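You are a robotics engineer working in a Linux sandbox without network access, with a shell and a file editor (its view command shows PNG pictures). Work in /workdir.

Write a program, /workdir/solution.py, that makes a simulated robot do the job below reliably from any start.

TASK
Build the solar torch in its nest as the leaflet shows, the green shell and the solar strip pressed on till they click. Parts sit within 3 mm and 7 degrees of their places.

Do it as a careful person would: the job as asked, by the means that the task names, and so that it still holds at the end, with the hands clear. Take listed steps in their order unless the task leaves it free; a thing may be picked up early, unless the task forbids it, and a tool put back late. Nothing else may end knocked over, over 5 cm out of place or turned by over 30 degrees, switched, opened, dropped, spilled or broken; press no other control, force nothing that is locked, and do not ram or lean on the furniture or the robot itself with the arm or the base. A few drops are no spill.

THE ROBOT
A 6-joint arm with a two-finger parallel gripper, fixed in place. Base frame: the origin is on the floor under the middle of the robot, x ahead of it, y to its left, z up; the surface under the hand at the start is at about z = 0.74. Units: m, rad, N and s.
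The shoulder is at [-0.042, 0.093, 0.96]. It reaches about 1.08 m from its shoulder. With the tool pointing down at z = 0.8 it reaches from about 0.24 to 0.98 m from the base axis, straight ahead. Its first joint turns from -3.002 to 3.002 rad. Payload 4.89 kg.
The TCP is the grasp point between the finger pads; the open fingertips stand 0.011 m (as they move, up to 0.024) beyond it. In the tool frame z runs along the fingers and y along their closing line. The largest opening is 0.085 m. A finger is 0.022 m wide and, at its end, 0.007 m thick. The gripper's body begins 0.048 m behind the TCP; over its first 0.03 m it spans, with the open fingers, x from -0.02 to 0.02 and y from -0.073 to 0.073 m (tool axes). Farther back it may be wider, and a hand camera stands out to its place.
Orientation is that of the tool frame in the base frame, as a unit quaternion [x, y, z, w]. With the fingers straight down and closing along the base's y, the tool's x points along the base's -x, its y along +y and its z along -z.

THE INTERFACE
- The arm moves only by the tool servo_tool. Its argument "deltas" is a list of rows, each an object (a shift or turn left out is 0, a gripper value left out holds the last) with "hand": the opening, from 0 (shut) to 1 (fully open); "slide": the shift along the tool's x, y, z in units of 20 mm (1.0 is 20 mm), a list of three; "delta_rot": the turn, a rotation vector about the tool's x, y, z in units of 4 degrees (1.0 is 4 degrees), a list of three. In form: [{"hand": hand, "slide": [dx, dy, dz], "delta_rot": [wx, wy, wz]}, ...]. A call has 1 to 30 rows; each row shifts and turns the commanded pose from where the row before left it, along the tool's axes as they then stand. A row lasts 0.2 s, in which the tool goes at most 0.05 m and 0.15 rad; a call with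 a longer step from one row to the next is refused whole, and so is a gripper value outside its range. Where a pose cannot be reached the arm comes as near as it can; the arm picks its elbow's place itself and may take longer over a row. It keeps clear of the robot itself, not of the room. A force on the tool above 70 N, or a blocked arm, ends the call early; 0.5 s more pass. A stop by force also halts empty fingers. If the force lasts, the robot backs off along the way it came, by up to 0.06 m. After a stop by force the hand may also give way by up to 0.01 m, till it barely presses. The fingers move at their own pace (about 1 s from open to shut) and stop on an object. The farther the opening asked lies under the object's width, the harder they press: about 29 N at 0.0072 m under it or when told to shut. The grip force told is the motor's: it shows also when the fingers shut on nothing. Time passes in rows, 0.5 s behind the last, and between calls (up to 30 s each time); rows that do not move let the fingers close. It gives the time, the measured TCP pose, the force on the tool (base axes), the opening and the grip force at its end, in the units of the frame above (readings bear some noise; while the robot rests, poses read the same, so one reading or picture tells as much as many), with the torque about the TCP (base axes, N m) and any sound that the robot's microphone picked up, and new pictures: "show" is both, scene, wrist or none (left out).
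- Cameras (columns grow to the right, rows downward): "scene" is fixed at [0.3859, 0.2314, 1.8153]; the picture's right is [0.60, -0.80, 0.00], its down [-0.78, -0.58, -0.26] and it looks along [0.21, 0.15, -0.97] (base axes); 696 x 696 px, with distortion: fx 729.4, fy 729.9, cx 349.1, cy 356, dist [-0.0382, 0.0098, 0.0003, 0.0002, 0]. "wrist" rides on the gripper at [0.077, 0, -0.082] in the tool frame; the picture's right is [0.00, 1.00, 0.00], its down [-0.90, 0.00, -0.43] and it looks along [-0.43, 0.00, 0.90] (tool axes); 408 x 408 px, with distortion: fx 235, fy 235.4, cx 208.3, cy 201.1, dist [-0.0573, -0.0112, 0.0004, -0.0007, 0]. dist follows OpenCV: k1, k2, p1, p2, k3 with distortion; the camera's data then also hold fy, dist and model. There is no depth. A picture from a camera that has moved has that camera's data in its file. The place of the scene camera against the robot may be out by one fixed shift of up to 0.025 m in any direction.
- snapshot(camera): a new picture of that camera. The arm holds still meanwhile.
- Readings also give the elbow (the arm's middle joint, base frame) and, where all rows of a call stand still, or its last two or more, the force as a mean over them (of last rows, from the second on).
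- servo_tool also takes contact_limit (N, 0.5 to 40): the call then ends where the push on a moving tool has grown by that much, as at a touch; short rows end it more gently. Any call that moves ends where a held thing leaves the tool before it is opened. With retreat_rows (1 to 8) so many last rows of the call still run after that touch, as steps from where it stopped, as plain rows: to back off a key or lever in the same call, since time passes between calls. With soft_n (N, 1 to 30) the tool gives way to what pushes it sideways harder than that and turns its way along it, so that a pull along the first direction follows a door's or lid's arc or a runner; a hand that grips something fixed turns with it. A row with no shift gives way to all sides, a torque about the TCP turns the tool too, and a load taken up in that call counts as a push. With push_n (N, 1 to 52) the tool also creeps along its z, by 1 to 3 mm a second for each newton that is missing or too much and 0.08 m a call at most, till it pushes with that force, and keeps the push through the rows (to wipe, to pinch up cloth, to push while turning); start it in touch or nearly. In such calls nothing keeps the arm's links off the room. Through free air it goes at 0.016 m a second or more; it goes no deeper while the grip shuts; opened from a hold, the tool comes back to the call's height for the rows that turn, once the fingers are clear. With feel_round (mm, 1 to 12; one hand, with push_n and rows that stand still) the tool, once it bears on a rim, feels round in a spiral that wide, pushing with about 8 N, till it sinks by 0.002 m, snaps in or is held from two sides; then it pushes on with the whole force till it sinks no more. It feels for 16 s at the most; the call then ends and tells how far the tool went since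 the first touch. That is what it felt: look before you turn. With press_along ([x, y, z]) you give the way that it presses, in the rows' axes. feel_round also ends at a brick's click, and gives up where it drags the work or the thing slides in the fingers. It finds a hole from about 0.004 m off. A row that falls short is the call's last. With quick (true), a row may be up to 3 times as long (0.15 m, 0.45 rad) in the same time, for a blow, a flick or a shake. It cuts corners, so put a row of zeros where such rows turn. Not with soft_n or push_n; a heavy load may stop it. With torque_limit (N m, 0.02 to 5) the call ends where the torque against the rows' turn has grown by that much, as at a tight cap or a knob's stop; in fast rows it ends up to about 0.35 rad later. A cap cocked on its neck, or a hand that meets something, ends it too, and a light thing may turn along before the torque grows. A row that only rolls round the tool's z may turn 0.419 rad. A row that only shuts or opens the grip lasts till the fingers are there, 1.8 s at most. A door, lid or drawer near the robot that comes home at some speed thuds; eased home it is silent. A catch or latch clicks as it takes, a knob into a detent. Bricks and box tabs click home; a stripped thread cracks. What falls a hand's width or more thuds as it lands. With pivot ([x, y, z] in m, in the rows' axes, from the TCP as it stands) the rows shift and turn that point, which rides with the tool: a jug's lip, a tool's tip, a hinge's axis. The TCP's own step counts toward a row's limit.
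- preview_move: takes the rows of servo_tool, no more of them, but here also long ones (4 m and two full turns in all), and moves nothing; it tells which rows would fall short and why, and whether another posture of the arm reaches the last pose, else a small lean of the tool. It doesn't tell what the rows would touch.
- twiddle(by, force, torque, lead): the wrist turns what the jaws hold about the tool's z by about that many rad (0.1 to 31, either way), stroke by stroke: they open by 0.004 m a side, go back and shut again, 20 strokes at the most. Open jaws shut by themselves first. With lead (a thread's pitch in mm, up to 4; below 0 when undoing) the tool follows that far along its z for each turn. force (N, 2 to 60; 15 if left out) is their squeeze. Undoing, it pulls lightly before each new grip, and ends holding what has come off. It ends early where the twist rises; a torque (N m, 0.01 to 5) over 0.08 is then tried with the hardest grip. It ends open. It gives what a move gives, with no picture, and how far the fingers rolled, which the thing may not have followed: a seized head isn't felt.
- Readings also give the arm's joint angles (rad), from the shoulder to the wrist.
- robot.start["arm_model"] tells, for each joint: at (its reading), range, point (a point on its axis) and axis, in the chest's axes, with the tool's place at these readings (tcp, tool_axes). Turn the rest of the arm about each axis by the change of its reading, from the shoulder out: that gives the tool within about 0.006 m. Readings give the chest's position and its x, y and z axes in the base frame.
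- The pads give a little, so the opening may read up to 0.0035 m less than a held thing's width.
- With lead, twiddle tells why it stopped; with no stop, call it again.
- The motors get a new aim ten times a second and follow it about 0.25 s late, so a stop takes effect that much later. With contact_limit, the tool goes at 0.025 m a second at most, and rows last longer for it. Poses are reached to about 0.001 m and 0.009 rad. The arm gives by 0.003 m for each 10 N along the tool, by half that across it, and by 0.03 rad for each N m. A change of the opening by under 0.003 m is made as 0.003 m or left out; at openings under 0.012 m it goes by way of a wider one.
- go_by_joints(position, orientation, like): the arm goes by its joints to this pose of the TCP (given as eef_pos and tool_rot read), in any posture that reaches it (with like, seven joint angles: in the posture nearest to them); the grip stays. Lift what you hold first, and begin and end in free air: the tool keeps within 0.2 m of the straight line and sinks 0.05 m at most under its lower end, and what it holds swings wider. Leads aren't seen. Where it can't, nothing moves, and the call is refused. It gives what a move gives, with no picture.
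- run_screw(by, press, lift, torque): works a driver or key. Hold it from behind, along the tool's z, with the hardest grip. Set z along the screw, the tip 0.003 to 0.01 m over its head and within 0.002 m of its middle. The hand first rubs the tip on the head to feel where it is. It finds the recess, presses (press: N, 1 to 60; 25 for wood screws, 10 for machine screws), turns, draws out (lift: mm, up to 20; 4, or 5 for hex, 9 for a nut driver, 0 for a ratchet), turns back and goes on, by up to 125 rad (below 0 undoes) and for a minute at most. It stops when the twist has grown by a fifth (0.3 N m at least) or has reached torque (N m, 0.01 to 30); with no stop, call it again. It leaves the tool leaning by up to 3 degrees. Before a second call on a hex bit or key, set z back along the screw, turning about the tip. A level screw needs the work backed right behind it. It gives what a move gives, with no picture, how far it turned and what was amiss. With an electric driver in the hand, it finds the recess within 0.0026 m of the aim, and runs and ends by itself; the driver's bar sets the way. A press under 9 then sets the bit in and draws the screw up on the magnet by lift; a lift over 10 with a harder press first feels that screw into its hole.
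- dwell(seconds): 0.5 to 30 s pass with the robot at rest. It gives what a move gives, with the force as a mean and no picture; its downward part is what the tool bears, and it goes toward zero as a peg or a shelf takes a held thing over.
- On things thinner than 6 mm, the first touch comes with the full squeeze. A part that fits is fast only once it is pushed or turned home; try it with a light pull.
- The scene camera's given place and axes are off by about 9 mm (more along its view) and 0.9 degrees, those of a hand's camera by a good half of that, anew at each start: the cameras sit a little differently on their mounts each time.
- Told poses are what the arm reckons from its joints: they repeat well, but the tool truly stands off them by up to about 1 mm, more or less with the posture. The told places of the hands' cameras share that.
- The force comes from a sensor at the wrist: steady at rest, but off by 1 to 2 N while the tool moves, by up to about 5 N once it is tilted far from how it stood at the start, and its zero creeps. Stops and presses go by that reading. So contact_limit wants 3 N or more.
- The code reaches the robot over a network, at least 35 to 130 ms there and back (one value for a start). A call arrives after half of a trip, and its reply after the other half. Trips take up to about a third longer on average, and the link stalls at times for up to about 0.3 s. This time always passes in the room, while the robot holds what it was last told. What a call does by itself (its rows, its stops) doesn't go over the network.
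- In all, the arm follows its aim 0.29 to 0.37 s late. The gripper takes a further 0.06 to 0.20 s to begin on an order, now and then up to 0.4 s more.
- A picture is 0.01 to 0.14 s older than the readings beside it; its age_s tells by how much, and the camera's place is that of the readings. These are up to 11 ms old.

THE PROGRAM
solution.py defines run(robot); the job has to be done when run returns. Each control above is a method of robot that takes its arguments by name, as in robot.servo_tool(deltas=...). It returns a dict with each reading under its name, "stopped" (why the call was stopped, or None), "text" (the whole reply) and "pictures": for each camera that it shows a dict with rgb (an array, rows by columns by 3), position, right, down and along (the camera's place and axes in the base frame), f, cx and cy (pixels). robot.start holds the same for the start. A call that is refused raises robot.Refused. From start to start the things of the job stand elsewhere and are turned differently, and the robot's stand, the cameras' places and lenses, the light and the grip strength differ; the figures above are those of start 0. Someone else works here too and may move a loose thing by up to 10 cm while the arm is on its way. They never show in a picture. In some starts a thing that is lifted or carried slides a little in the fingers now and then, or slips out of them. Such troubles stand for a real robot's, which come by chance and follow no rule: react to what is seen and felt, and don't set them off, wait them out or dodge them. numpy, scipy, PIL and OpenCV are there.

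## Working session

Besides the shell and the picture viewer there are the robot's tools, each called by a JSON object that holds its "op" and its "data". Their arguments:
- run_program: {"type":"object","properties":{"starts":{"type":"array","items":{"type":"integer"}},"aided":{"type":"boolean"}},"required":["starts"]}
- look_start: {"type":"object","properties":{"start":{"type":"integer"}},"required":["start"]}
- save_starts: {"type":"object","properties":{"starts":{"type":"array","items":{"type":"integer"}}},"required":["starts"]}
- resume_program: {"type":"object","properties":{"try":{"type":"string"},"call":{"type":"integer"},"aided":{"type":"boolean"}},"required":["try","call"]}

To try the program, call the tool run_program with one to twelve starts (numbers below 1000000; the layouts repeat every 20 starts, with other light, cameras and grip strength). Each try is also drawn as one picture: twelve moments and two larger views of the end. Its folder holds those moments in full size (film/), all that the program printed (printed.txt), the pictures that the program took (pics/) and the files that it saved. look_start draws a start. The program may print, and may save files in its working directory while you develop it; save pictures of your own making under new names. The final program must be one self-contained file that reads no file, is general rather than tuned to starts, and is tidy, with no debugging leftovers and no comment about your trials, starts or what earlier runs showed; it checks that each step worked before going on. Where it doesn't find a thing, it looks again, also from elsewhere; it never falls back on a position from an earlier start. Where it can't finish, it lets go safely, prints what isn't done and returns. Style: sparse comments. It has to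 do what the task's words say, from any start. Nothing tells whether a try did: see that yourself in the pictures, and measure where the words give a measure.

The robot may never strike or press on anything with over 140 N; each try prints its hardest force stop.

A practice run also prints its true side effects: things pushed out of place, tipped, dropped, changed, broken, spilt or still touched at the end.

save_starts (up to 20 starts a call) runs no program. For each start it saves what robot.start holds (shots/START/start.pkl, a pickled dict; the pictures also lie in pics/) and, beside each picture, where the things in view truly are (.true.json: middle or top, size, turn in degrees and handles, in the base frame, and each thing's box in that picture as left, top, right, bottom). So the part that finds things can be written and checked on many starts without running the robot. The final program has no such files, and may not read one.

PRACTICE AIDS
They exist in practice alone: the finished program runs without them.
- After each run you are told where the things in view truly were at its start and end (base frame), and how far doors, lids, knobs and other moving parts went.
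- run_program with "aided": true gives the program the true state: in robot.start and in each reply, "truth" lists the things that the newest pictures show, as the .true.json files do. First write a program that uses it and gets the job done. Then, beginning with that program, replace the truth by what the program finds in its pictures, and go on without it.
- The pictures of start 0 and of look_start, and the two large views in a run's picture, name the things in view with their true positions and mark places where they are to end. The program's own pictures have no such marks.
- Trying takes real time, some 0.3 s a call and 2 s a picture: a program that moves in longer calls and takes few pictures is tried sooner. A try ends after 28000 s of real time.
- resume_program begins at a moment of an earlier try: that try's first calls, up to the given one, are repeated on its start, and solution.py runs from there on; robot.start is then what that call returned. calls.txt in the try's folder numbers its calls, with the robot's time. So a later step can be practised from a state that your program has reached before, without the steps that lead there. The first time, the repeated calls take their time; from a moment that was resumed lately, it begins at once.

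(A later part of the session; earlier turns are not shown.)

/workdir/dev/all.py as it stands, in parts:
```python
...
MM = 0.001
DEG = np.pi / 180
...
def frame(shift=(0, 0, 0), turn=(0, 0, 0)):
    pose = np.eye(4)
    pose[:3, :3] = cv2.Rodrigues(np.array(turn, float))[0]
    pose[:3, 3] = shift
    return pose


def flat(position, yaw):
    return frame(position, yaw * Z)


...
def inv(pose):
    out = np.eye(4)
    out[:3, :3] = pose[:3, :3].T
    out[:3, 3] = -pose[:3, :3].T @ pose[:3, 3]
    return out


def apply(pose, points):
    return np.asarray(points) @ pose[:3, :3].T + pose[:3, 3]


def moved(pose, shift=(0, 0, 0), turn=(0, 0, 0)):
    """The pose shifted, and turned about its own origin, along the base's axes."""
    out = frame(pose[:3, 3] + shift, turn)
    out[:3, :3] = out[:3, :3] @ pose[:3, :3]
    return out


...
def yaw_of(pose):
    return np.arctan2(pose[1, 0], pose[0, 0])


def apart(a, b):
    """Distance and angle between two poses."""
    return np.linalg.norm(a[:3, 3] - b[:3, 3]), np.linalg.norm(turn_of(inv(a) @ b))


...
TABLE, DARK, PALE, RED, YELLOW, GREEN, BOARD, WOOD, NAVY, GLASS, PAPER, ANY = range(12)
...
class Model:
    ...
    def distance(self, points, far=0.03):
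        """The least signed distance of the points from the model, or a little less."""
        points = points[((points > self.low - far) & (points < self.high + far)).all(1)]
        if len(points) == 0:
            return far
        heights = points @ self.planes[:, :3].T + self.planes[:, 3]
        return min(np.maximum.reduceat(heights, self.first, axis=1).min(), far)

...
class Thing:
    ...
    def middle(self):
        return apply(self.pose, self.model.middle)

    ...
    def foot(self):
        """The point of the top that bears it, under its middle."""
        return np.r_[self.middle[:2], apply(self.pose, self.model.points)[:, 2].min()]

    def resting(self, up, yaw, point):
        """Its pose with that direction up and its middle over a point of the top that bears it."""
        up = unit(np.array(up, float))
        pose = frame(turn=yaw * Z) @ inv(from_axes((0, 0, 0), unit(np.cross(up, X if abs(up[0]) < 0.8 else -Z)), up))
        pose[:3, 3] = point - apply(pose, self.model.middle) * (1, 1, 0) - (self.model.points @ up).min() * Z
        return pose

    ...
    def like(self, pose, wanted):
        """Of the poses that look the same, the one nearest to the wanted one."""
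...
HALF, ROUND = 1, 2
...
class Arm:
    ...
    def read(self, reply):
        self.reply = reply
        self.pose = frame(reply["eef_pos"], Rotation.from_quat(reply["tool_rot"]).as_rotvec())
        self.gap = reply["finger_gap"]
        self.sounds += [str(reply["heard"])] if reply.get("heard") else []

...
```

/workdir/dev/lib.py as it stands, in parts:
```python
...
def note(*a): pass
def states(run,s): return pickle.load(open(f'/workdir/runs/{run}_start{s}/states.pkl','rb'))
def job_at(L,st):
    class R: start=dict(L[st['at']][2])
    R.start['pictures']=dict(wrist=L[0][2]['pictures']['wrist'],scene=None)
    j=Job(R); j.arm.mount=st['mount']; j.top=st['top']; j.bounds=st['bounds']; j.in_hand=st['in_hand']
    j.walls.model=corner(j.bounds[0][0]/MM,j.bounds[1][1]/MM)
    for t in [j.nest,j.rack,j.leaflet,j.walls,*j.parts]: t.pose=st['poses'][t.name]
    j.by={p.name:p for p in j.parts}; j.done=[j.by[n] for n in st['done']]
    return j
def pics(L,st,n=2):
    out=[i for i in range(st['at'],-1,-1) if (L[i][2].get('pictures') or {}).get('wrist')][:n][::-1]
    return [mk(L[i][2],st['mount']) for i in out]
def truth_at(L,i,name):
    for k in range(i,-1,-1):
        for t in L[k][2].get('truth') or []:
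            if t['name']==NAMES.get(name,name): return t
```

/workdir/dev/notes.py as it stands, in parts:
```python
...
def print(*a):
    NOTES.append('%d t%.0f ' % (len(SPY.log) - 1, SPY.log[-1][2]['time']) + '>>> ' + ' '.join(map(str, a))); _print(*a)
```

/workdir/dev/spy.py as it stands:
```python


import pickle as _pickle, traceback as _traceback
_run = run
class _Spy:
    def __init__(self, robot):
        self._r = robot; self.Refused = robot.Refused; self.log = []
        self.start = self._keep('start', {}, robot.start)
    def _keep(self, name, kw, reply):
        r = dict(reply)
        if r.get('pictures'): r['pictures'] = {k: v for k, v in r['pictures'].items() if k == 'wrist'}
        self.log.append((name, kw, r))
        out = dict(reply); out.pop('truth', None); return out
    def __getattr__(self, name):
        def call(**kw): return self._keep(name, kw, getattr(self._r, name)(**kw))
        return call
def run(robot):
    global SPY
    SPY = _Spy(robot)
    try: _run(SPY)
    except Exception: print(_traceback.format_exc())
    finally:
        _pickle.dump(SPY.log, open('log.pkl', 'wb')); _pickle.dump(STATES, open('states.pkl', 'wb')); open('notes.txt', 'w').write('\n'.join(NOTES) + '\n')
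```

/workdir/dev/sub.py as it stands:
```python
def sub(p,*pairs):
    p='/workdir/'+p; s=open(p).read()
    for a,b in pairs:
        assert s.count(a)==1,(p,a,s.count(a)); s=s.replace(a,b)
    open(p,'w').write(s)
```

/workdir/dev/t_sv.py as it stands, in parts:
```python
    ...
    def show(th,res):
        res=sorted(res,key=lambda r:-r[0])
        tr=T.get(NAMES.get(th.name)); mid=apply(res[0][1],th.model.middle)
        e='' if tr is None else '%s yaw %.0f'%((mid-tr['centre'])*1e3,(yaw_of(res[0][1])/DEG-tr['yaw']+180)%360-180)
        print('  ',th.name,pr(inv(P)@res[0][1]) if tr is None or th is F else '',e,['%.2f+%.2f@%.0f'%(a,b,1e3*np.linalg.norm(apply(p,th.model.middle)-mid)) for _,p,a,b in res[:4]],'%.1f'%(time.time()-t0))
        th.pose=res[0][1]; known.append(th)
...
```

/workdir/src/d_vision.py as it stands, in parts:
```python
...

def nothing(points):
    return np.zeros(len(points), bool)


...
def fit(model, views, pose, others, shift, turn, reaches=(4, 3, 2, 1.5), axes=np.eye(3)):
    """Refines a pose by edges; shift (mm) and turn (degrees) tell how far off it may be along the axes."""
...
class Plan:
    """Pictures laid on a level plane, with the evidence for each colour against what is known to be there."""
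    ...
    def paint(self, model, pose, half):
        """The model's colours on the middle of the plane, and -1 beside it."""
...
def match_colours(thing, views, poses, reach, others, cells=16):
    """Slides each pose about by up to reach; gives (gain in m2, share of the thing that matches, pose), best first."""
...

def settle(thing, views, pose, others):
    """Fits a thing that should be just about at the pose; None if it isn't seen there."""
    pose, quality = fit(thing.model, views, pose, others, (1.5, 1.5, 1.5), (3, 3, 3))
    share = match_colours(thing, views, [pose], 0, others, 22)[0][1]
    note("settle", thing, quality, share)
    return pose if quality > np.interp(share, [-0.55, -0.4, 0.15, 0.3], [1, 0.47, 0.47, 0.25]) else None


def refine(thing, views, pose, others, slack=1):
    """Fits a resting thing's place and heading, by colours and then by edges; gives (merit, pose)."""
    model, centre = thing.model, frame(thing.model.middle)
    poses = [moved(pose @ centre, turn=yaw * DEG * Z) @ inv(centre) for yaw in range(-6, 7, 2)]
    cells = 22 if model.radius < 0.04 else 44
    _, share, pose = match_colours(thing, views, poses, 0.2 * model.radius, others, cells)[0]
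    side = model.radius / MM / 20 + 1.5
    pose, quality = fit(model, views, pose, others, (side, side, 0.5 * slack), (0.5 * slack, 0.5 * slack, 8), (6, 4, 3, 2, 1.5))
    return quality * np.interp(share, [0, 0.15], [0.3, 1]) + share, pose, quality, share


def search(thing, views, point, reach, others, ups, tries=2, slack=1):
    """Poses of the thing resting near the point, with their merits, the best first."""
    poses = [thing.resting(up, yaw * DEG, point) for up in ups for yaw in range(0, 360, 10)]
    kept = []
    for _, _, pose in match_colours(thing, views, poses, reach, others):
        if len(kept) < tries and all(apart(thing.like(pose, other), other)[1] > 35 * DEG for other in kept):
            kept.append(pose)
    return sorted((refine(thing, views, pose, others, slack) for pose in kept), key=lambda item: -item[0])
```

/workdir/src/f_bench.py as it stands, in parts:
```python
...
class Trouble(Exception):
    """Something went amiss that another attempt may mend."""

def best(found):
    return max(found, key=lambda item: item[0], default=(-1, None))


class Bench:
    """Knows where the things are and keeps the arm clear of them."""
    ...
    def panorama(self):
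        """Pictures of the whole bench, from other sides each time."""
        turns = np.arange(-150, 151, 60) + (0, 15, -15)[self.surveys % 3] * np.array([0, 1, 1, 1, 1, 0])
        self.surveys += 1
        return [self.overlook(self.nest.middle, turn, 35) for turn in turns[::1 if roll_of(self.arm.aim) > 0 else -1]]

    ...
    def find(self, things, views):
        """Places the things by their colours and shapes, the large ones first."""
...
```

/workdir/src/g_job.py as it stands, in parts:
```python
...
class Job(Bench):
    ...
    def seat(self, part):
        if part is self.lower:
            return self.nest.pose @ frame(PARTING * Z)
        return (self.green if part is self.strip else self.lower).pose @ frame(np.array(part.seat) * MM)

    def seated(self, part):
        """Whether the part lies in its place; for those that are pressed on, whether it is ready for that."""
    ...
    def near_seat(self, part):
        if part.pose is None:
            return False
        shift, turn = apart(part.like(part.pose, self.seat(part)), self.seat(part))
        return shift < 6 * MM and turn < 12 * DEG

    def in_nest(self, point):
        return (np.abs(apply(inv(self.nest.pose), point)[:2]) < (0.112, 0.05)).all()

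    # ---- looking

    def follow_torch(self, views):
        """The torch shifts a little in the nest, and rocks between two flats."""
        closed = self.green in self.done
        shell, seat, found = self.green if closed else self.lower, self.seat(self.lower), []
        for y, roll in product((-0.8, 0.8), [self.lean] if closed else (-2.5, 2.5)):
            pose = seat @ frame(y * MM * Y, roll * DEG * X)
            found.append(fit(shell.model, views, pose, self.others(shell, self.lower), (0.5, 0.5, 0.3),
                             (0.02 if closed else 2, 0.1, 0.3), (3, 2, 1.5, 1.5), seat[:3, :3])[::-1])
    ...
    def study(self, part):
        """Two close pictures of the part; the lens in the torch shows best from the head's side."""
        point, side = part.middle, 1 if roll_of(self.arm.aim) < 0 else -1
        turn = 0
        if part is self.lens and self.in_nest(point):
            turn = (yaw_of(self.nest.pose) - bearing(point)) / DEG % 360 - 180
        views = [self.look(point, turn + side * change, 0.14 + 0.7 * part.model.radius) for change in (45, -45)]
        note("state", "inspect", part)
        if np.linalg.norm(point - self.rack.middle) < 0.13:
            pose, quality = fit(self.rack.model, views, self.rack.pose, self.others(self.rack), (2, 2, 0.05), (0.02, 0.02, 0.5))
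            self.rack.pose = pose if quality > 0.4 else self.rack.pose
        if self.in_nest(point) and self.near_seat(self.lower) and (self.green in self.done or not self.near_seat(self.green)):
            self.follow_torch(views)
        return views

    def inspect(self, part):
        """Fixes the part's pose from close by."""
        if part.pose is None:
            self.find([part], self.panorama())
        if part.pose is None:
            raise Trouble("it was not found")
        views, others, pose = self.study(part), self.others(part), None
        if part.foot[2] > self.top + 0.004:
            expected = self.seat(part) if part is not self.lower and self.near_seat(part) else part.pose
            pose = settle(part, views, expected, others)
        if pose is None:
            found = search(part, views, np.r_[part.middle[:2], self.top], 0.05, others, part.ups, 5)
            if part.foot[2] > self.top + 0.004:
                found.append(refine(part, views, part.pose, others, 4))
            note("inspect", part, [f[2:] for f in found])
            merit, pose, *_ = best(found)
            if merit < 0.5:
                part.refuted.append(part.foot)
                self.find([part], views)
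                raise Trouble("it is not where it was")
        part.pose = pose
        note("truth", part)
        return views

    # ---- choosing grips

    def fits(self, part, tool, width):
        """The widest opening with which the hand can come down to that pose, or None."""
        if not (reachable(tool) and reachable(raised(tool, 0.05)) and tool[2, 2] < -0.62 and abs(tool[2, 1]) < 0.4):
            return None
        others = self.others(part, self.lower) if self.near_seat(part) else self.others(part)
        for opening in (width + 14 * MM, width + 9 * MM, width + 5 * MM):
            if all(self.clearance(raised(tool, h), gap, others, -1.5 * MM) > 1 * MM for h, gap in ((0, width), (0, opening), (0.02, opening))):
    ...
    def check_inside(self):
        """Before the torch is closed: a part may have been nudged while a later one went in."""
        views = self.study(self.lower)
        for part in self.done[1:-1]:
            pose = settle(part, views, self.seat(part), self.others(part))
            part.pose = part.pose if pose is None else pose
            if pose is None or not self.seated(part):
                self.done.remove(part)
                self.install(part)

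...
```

View /tmp/a.png

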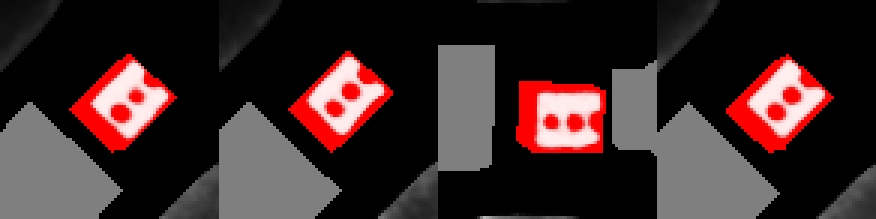

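```bash
cd /workdir; python3 - <<'E'
import sys; sys.path.insert(0,'dev')
from sub import sub
s=open('src/d_vision.py').read()
a=s.index("def settle(thing"); b=s.index("def refine(thing"); s=s[:a]+s[b:]
s=s.replace("def refine(thing, views, pose, others, slack=1):","def refine(thing, views, pose, others):").replace("(side, side, 0.5 * slack), (0.5 * slack, 0.5 * slack, 8)","(side, side, 0.5), (0.5, 0.5, 8)")
s=s.replace("""    model, centre = thing.model, frame(thing.model.middle)
    poses = [moved(pose @ centre, turn=yaw * DEG * Z) @ inv(centre) for yaw in range(-6, 7, 2)]
    cells = 22 if model.radius < 0.04 else 44
    _, share, pose = match_colours(thing, views, poses, 0.2 * model.radius, others, cells)[0]
    side = model.radius / MM / 20 + 1.5
    pose, quality = fit(model, views,""","""    _, share, pose = slide(thing, views, pose, others)
    side = thing.model.radius / MM / 20 + 1.5
    pose, quality = fit(thing.model, views,""")
s=s.replace("def refine(thing","""def slide(thing, views, pose, others):
    \"\"\"The best match of colours with a small turn and shift.\"\"\"
    radius, centre = thing.model.radius, frame(thing.model.middle)
    poses = [moved(pose @ centre, turn=yaw * DEG * Z) @ inv(centre) for yaw in range(-6, 7, 2)]
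    return match_colours(thing, views, poses, min(0.4 * radius, 0.02 + 0.1 * radius), others, 22 if radius < 0.04 else 44)[0]


def refine(thing""")
a=s.index("def search(thing")
s=s[:a]+'''def distinct(thing, matches, count):
    """The first poses of the matches that differ clearly."""
    kept = []
    for _, _, pose in matches:
        gaps = (apart(thing.like(pose, other), other) for other in kept)
        if len(kept) < count and all(turn > 35 * DEG or shift > 0.5 * thing.model.radius for shift, turn in gaps):
            kept.append(pose)
    return kept


def search(thing, views, point, reach, others, ups, tries=2):
    """Poses of the thing resting near the point, with their merits, the best first."""
    poses = [thing.resting(up, yaw * DEG, point) for up in ups for yaw in range(0, 360, 10)]
    kept = distinct(thing, match_colours(thing, views, poses, reach, others), tries)
    return sorted((refine(thing, views, pose, others) for pose in kept), key=lambda item: -item[0])


def cover(thing, views, pose, others):
    """The share of the thing's outline in which its colours show."""
    step, shown = thing.model.radius / 22, [[0]]
    for view in views:
        plan = Plan([view], apply(pose, thing.model.middle), 36 * step, step, others)
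        canvas = plan.paint(thing.model, pose, plan.half)
        rows, columns = np.nonzero((canvas >= 0) & (canvas != ANY))
        shown.append(plan.evidence[rows, columns, canvas[rows, columns]].clip(0))
    return np.concatenate(shown).mean()


def polish(thing, views, pose, others, resting=False):
    """Fits close pictures, also from all round the pose, since edges can pair up wrongly; gives (merit, pose)."""
    def attempt(start):
        shift, turn = ((1.5, 1.5, 0.5), (0.5, 0.5, 3)) if resting else ((1.5, 1.5, 1.5), (3, 3, 3))
        return fit(thing.model, views, start, others, shift, turn, (3, 2.5, 2, 1.5))[::-1]

    found = attempt(pose)
    axes = flat(Z, yaw_of(pose))[:3, :3].T[:2 if resting else 3]
    for _ in range(3):
        better = best(attempt(moved(found[1], step * MM * axis)) for axis in axes for step in (2.2, -2.2))
        if better[0] < found[0] + 0.02:
            break
        found = better
    quality, pose = found
    share = cover(thing, views, pose, others)
    return quality * np.interp(share, [0.03, 0.15], [0, 1]) + 0.2 * share, pose, quality, share


def rummage(thing, views, point, reach, others):
    """Poses of the thing lying anyhow on others, over a point of the bench's top."""
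    count = np.arange(0.5, 50)
    height, around = 1 - count / 25, count * 2.39996
    ups = np.c_[np.sqrt(1 - height ** 2)[:, None] * np.c_[np.cos(around), np.sin(around)], height]
    if thing.symmetry == ROUND:
        ups = [(np.sin(pitch * DEG), 0, np.cos(pitch * DEG)) for pitch in range(-84, 90, 14)]
    elif thing.model.radius > 0.04:
        ups = [(x, y, z) for x, y, z in product((0, 0.25, -0.25), (0, 0.5, -0.5), (1, -1))]
    turns = [thing.resting(up, yaw * DEG, point) for up in ups for yaw in range(0, 360, 20 if thing.model.radius < 0.04 else 8)]
    matches = []
    for height in np.arange(0.01, 0.07, 0.008):
        poses = [moved(pose, point + height * Z - apply(pose, thing.model.middle)) for pose in turns]
        poses = [pose for pose in poses if apply(pose, thing.model.points)[:, 2].min() > point[2] - 0.006]
        matches += match_colours(thing, views, poses, reach, others, 11)[:40] if poses else []
    found = []
    for pose in distinct(thing, sorted(matches, key=lambda item: -item[0]), 12):
        found.append(fit(thing.model, views, pose, others, (3, 3, 4), (12, 12, 12), (7, 6, 5, 4, 3, 2, 1.5))[::-1])
    return [polish(thing, views, pose, others) for _, pose in sorted(found, key=lambda item: -item[0])[:4]]


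'''
s=s.replace('''def nothing(points):''','''def best(found):
    return max(found, key=lambda item: item[0], default=(-1, None))


def nothing(points):''')
open('src/d_vision.py','w').write(s)
sub('src/f_bench.py',('''def best(found):
    return max(found, key=lambda item: item[0], default=(-1, None))


''',''))
s=open('src/g_job.py').read()
a=s.index("    def inspect(self, part):"); b=s.index("    # ---- choosing grips")
s=s[:a]+'''    def locate(self, part, views):
        """The part's pose near where it was last known; None if it isn't there."""
        others, ground, found = self.others(part), np.r_[part.middle[:2], self.top], []
        if part.foot[2] > self.top + 0.004:
            pose = self.seat(part) if part is not self.lower and self.near_seat(part) else part.pose
            found += [polish(part, views, start, others) for start in (pose, slide(part, views, pose, others)[2])]
        if best(found)[0] < 0.55:
            poses = [item[1] for item in search(part, views, ground, 0.05, others, part.ups, 5)]
            found += [polish(part, views, pose, others, True) for pose in poses[:3] if not self.on_furniture(apply(pose, part.model.middle))]
        if best(found)[0] < 0.55 and min(t.model.distance(apply(inv(t.pose), [ground]), 0.1) for t in others) < 0.06:
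            found += rummage(part, views, ground, 0.045, others)
        note("locate", part, [f[2:] for f in found])
        merit, pose, *_ = best(found)
        return pose if merit > 0.48 else None

    def inspect(self, part):
        """Fixes the part's pose from close by."""
        if part.pose is None:
            self.find([part], self.panorama())
        if part.pose is None:
            raise Trouble("it was not found")
        views = self.study(part)
        pose = self.locate(part, views)
        if pose is None:
            part.refuted.append(part.foot)
            self.find([part], views)
            raise Trouble("it is not where it was")
        part.pose = pose
        note("truth", part)
        return views

'''+s[b:]
s=s.replace('''    # ---- looking
''','''    def on_furniture(self, point):
        return any(t.model.distance(apply(inv(t.pose), [(*point[:2], self.top + 0.004)])) < 0 for t in (self.nest, self.rack))

    # ---- looking
''')
s=s.replace('''        note("state", "inspect", part)
''','''        note("state", "inspect", part)
        self.take_in(part, views)
        return views

    def take_in(self, part, views):
        point = part.middle
''').replace('''            self.follow_torch(views)
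        return views
''','''            self.follow_torch(views)
''')
s=s.replace('''            pose = settle(part, views, self.seat(part), self.others(part))
            part.pose = part.pose if pose is None else pose
            if pose is None or not self.seated(part):''','''            merit, part.pose, *_ = polish(part, views, self.seat(part), self.others(part))
            note("check", part, merit)
            if merit < 0.48 or not self.seated(part):''')
open('src/g_job.py','w').write(s)
E
cat > dev/t_loc.py <<'E'
import sys,lib; from lib import *
def err(L,st,p,pose):
    t=truth_at(L,st['at'],p.name); return (apply(pose,p.model.middle)-t['centre'])@flat(Z,yaw_of(pose))[:3,:3]/MM, (yaw_of(pose)/DEG-t['yaw']+90)%180-90 if p.symmetry else (yaw_of(pose)/DEG-t['yaw']+180)%360-180, np.arccos(min(1,pose[2,0 if p.symmetry==ROUND else 2]))/DEG-t['tilt']
if __name__=='__main__':
  out=[]; lib.note=lambda *a: out.append(a)
  for spec in sys.argv[2:]:
    run,s=spec.split('/'); L=spy(run,s); lastbad=None
    for st in states(run,s):
        if st['tag']!='inspect': continue
        j=job_at(L,st); p=j.by[st['part']]; vs=pics(L,st); j.lean=3
        if p in j.done and p is not j.lower: continue
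        t=truth_at(L,st['at'],p.name); far=np.linalg.norm(p.middle-t['centre'])>.05
        if far and lastbad==p.name: continue
        if far: lastbad=p.name
        t0=time.time(); j.take_in(p,vs); pose=j.locate(p,vs); f=out[-1][2]; dt=time.time()-t0
        if pose is None: bad=not far; txt='none'
        else:
            e,y,ti=err(L,st,p,pose); bad=np.abs(e[:2]).max()>1.9 or abs(e[2])>2.6 or (abs(y)>3 and p.symmetry!=ROUND) or abs(ti)>5; txt='%s %.0f %.0f'%(e,y,ti)
        if bad or sys.argv[1]=='all' or dt>5 or (pose is not None and max(a[0] for a in f)<.56): print(spec,st['at'],p.name[:7],'BAD' if bad else 'ok','far' if far else '',txt,' '.join('%.2f/%.2f'%a for a in f),'%.0fs'%dt,flush=True)
E
(python3 dev/t_loc.py bad 011/0 011/3 015/2 015/6 015/8 015/12 > /tmp/r1 2>&1 &  python3 dev/t_loc.py bad 011/1 011/4 015/5 015/7 015/9 015/10 > /tmp/r2 2>&1; wait); cat /tmp/r1 /tmp/r2 | cut -c1-190
```

```text
011/0 72 battery ok  [-0.5  -0.25  0.29] -1 -1 0.56/0.53 0.56/0.53 3s
011/0 99 switch ok  [0.17 0.18 0.95] -0 0 0.54/0.55 0.28/0.53 0.22/0.54 3s
011/0 105 switch ok far none 0.60/0.10 0.58/0.09 0.48/0.00 0.54/0.09 9s
011/0 118 switch ok  [-0.13  0.09  0.67] -0 0 0.51/0.50 0.36/0.46 0.28/0.48 2s
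011/3 26 lower s ok  [ 0.16  0.07 -0.88] -0 -0 0.76/0.65 0.76/0.65 7s
011/3 43 battery ok  [-0.71  0.34 -0.79] 0 1 0.55/0.60 0.36/0.50 0.36/0.49 1s
011/3 73 switch ok  [0.04 0.11 0.73] -0 0 0.52/0.47 0.38/0.43 0.16/0.46 2s
011/3 86 switch BAD  [-0.01  0.87  0.22] 4 3 0.65/0.26 0.66/0.27 2s
011/3 96 switch ok far none 0.68/0.00 0.37/0.00 0.38/0.00 0.22/0.00 8s
015/2 117 lamp cu BAD  [  1.91  -7.64 -22.92] -65 -37 0.40/0.50 0.37/0.53 0.57/0.36 0.57/0.51 0.49/0.38 0.43/0.46 12s
015/2 130 lamp cu BAD  [-17.15  12.41 -20.83] 78 -71 0.39/0.54 0.40/0.55 0.49/0.39 0.46/0.52 0.37/0.47 0.40/0.51 10s
015/6 14 lower s ok  [-0.64  0.39 -0.56] -0 0 0.86/0.70 0.48/0.74 0.35/0.71 7s
015/6 56 lower s ok  [ 0.19  0.03 -1.19] -0 0 0.87/0.69 0.51/0.71 0.33/0.67 5s
015/6 69 lower s ok  [-0.69  0.56 -1.2 ] 0 0 0.89/0.65 0.89/0.65 7s
015/6 100 battery BAD  [-1.98  1.11  1.95] 2 3 0.69/0.58 0.69/0.58 2s
015/6 178 lens BAD  [-3.31  0.39  0.13] -49 3 0.73/0.38 0.73/0.38 2s
015/8 103 switch ok  [-0.39  0.14  0.71] 1 0 0.54/0.54 0.41/0.53 0.18/0.58 2s
015/8 131 lamp cu BAD  [ -1.51  -8.62 -20.12] -67 -26 0.37/0.52 0.36/0.54 0.55/0.54 0.50/0.38 0.41/0.53 0.41/0.44 9s
015/8 141 lamp cu ok far none 0.26/0.55 0.20/0.48 0.18/0.73 0.16/0.70 8s
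015/12 27 lower s ok  [ 0.03  0.36 -1.3 ] 0 -0 0.86/0.65 0.86/0.65 7s
015/12 177 solar s BAD far [-0.38  0.63 -3.68] 0 -161 0.75/0.38 0.75/0.38 4s
015/12 180 solar s BAD  [-0.23  0.97 -3.33] 0 -161 0.73/0.48 0.12/0.36 4s
015/12 183 solar s BAD  [-0.05  0.79 -3.01] 0 -161 0.74/0.50 4s
015/12 186 solar s BAD  [-0.21  0.96 -2.98] 0 -161 0.72/0.48 0.12/0.35 4s
015/12 189 solar s BAD  [-0.39  0.54 -3.49] 0 -161 0.76/0.49 0.14/0.38 5s
015/12 192 solar s BAD  [-0.15  0.65 -3.81] 0 -161 0.74/0.48 0.12/0.35 4s
015/12 195 solar s BAD  [-0.15  0.93 -3.18] 0 -161 0.74/0.48 0.14/0.38 4s
015/12 198 solar s BAD  [-0.03  0.8  -3.58] 0 -161 0.73/0.48 0.13/0.35 4s
011/1 27 lower s ok  [-0.74 -0.18 -1.73] -0 -1 0.79/0.65 0.79/0.65 5s
011/1 44 battery ok  [-1.    0.39 -0.66] 0 1 0.52/0.63 0.45/0.50 0.32/0.52 2s
011/4 57 battery ok  [-1.01 -0.37 -0.69] 0 1 0.50/0.61 0.46/0.49 0.30/0.52 3s
011/4 88 switch ok far none 0.45/0.01 0.28/0.01 0.27/0.00 0.30/0.00 8s
011/4 188 solar s ok far none 0.39/0.00 0.39/0.00 0.28/0.63 0.28/0.63 18s
015/5 119 lower s ok  [ 0.18 -0.61 -1.56] -0 -0 0.84/0.16 0.84/0.16 6s
015/7 13 lower s ok  [ 0.26 -0.63 -1.55] -0 0 0.84/0.69 0.64/0.78 0.39/0.73 6s
015/7 26 lower s ok  [ 0.31 -0.42 -2.02] -0 0 0.86/0.65 0.86/0.65 5s
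015/7 129 lens BAD  [-3.8   0.53 -1.9 ] 63 1 0.73/0.35 0.73/0.35 2s
015/7 171 solar s BAD  [ 8.2  -1.77  0.59] 1 3 0.76/0.57 0.76/0.57 2s
015/7 181 solar s BAD  [ 8.13 -1.15  0.56] 1 3 0.77/0.56 0.77/0.56 2s
015/7 192 solar s ok far none 0.52/0.00 0.55/0.00 0.35/0.00 0.35/0.00 15s
015/9 27 lower s ok  [ 0.58  0.34 -1.01] -0 -0 0.88/0.65 0.87/0.65 5s
015/9 118 lens BAD  [-3.35  0.22  1.54] -54 3 0.60/0.38 0.76/0.22 2s
015/9 120 lower s ok  [ 0.57  0.31 -0.86] 0 -0 0.83/0.15 0.83/0.15 7s
015/10 28 lower s ok  [ 1.06 -0.42 -1.61] -0 1 0.85/0.66 0.85/0.66 5s
015/10 76 switch ok far none 0.23/0.40 0.18/0.40 0.12/0.12 0.31/0.20 0.26/0.20 0.24/0.21 0.24/0.20 10s
015/10 195 solar s BAD far [0.97 1.79 0.48] 6 166 0.58/0.00 0.58/0.00 0.57/0.60 0.55/0.62 11s
```

```bash
cd /workdir; ls; wc -l src/*.py dev/*.py; cat dev/build.sh
```

```text
__pycache__
dev
pics
runs
shots
solution.py
src
start0
    73 src/a_geometry.py
   261 src/b_shapes.py
   101 src/c_things.py
   371 src/d_vision.py
   121 src/e_arm.py
   175 src/f_bench.py
   352 src/g_job.py
  1454 dev/all.py
   110 dev/arm.py
    43 dev/base.py
    12 dev/cam.py
    45 dev/lib.py
    13 dev/mont.py
    29 dev/notes.py
     8 dev/prep10.py
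    17 dev/replay.py
     8 dev/slips.py
    23 dev/spy.py
     5 dev/sub.py
     8 dev/t1.py
     7 dev/t_a.py
    13 dev/t_b.py
    21 dev/t_hand.py
    11 dev/t_lf.py
    19 dev/t_loc.py
    31 dev/t_low.py
     7 dev/t_low2.py
     9 dev/t_mid.py
    38 dev/t_nest.py
    20 dev/t_nf.py
    20 dev/t_parts.py
     9 dev/t_rack.py
    20 dev/t_rack2.py
    24 dev/t_reg.py
    20 dev/t_seat.py
    37 dev/t_sv.py
    22 dev/t_table.py
     6 dev/t_up.py
    15 dev/t_up2.py
     9 dev/tr.py
    73 dev/tune.py
   209 dev/vis.py
    57 dev/x1.py
    70 dev/x2.py
    14 dev/x3.py
    36 dev/x4.py
    22 dev/x5.py
  4068 total
#!/bin/bash
cd /workdir; cat src/[a-z]_*.py dev/notes.py dev/spy.py > solution.py; python3 -m py_compile solution.py && python3 -m pyflakes solution.py 2>/dev/null | head
```

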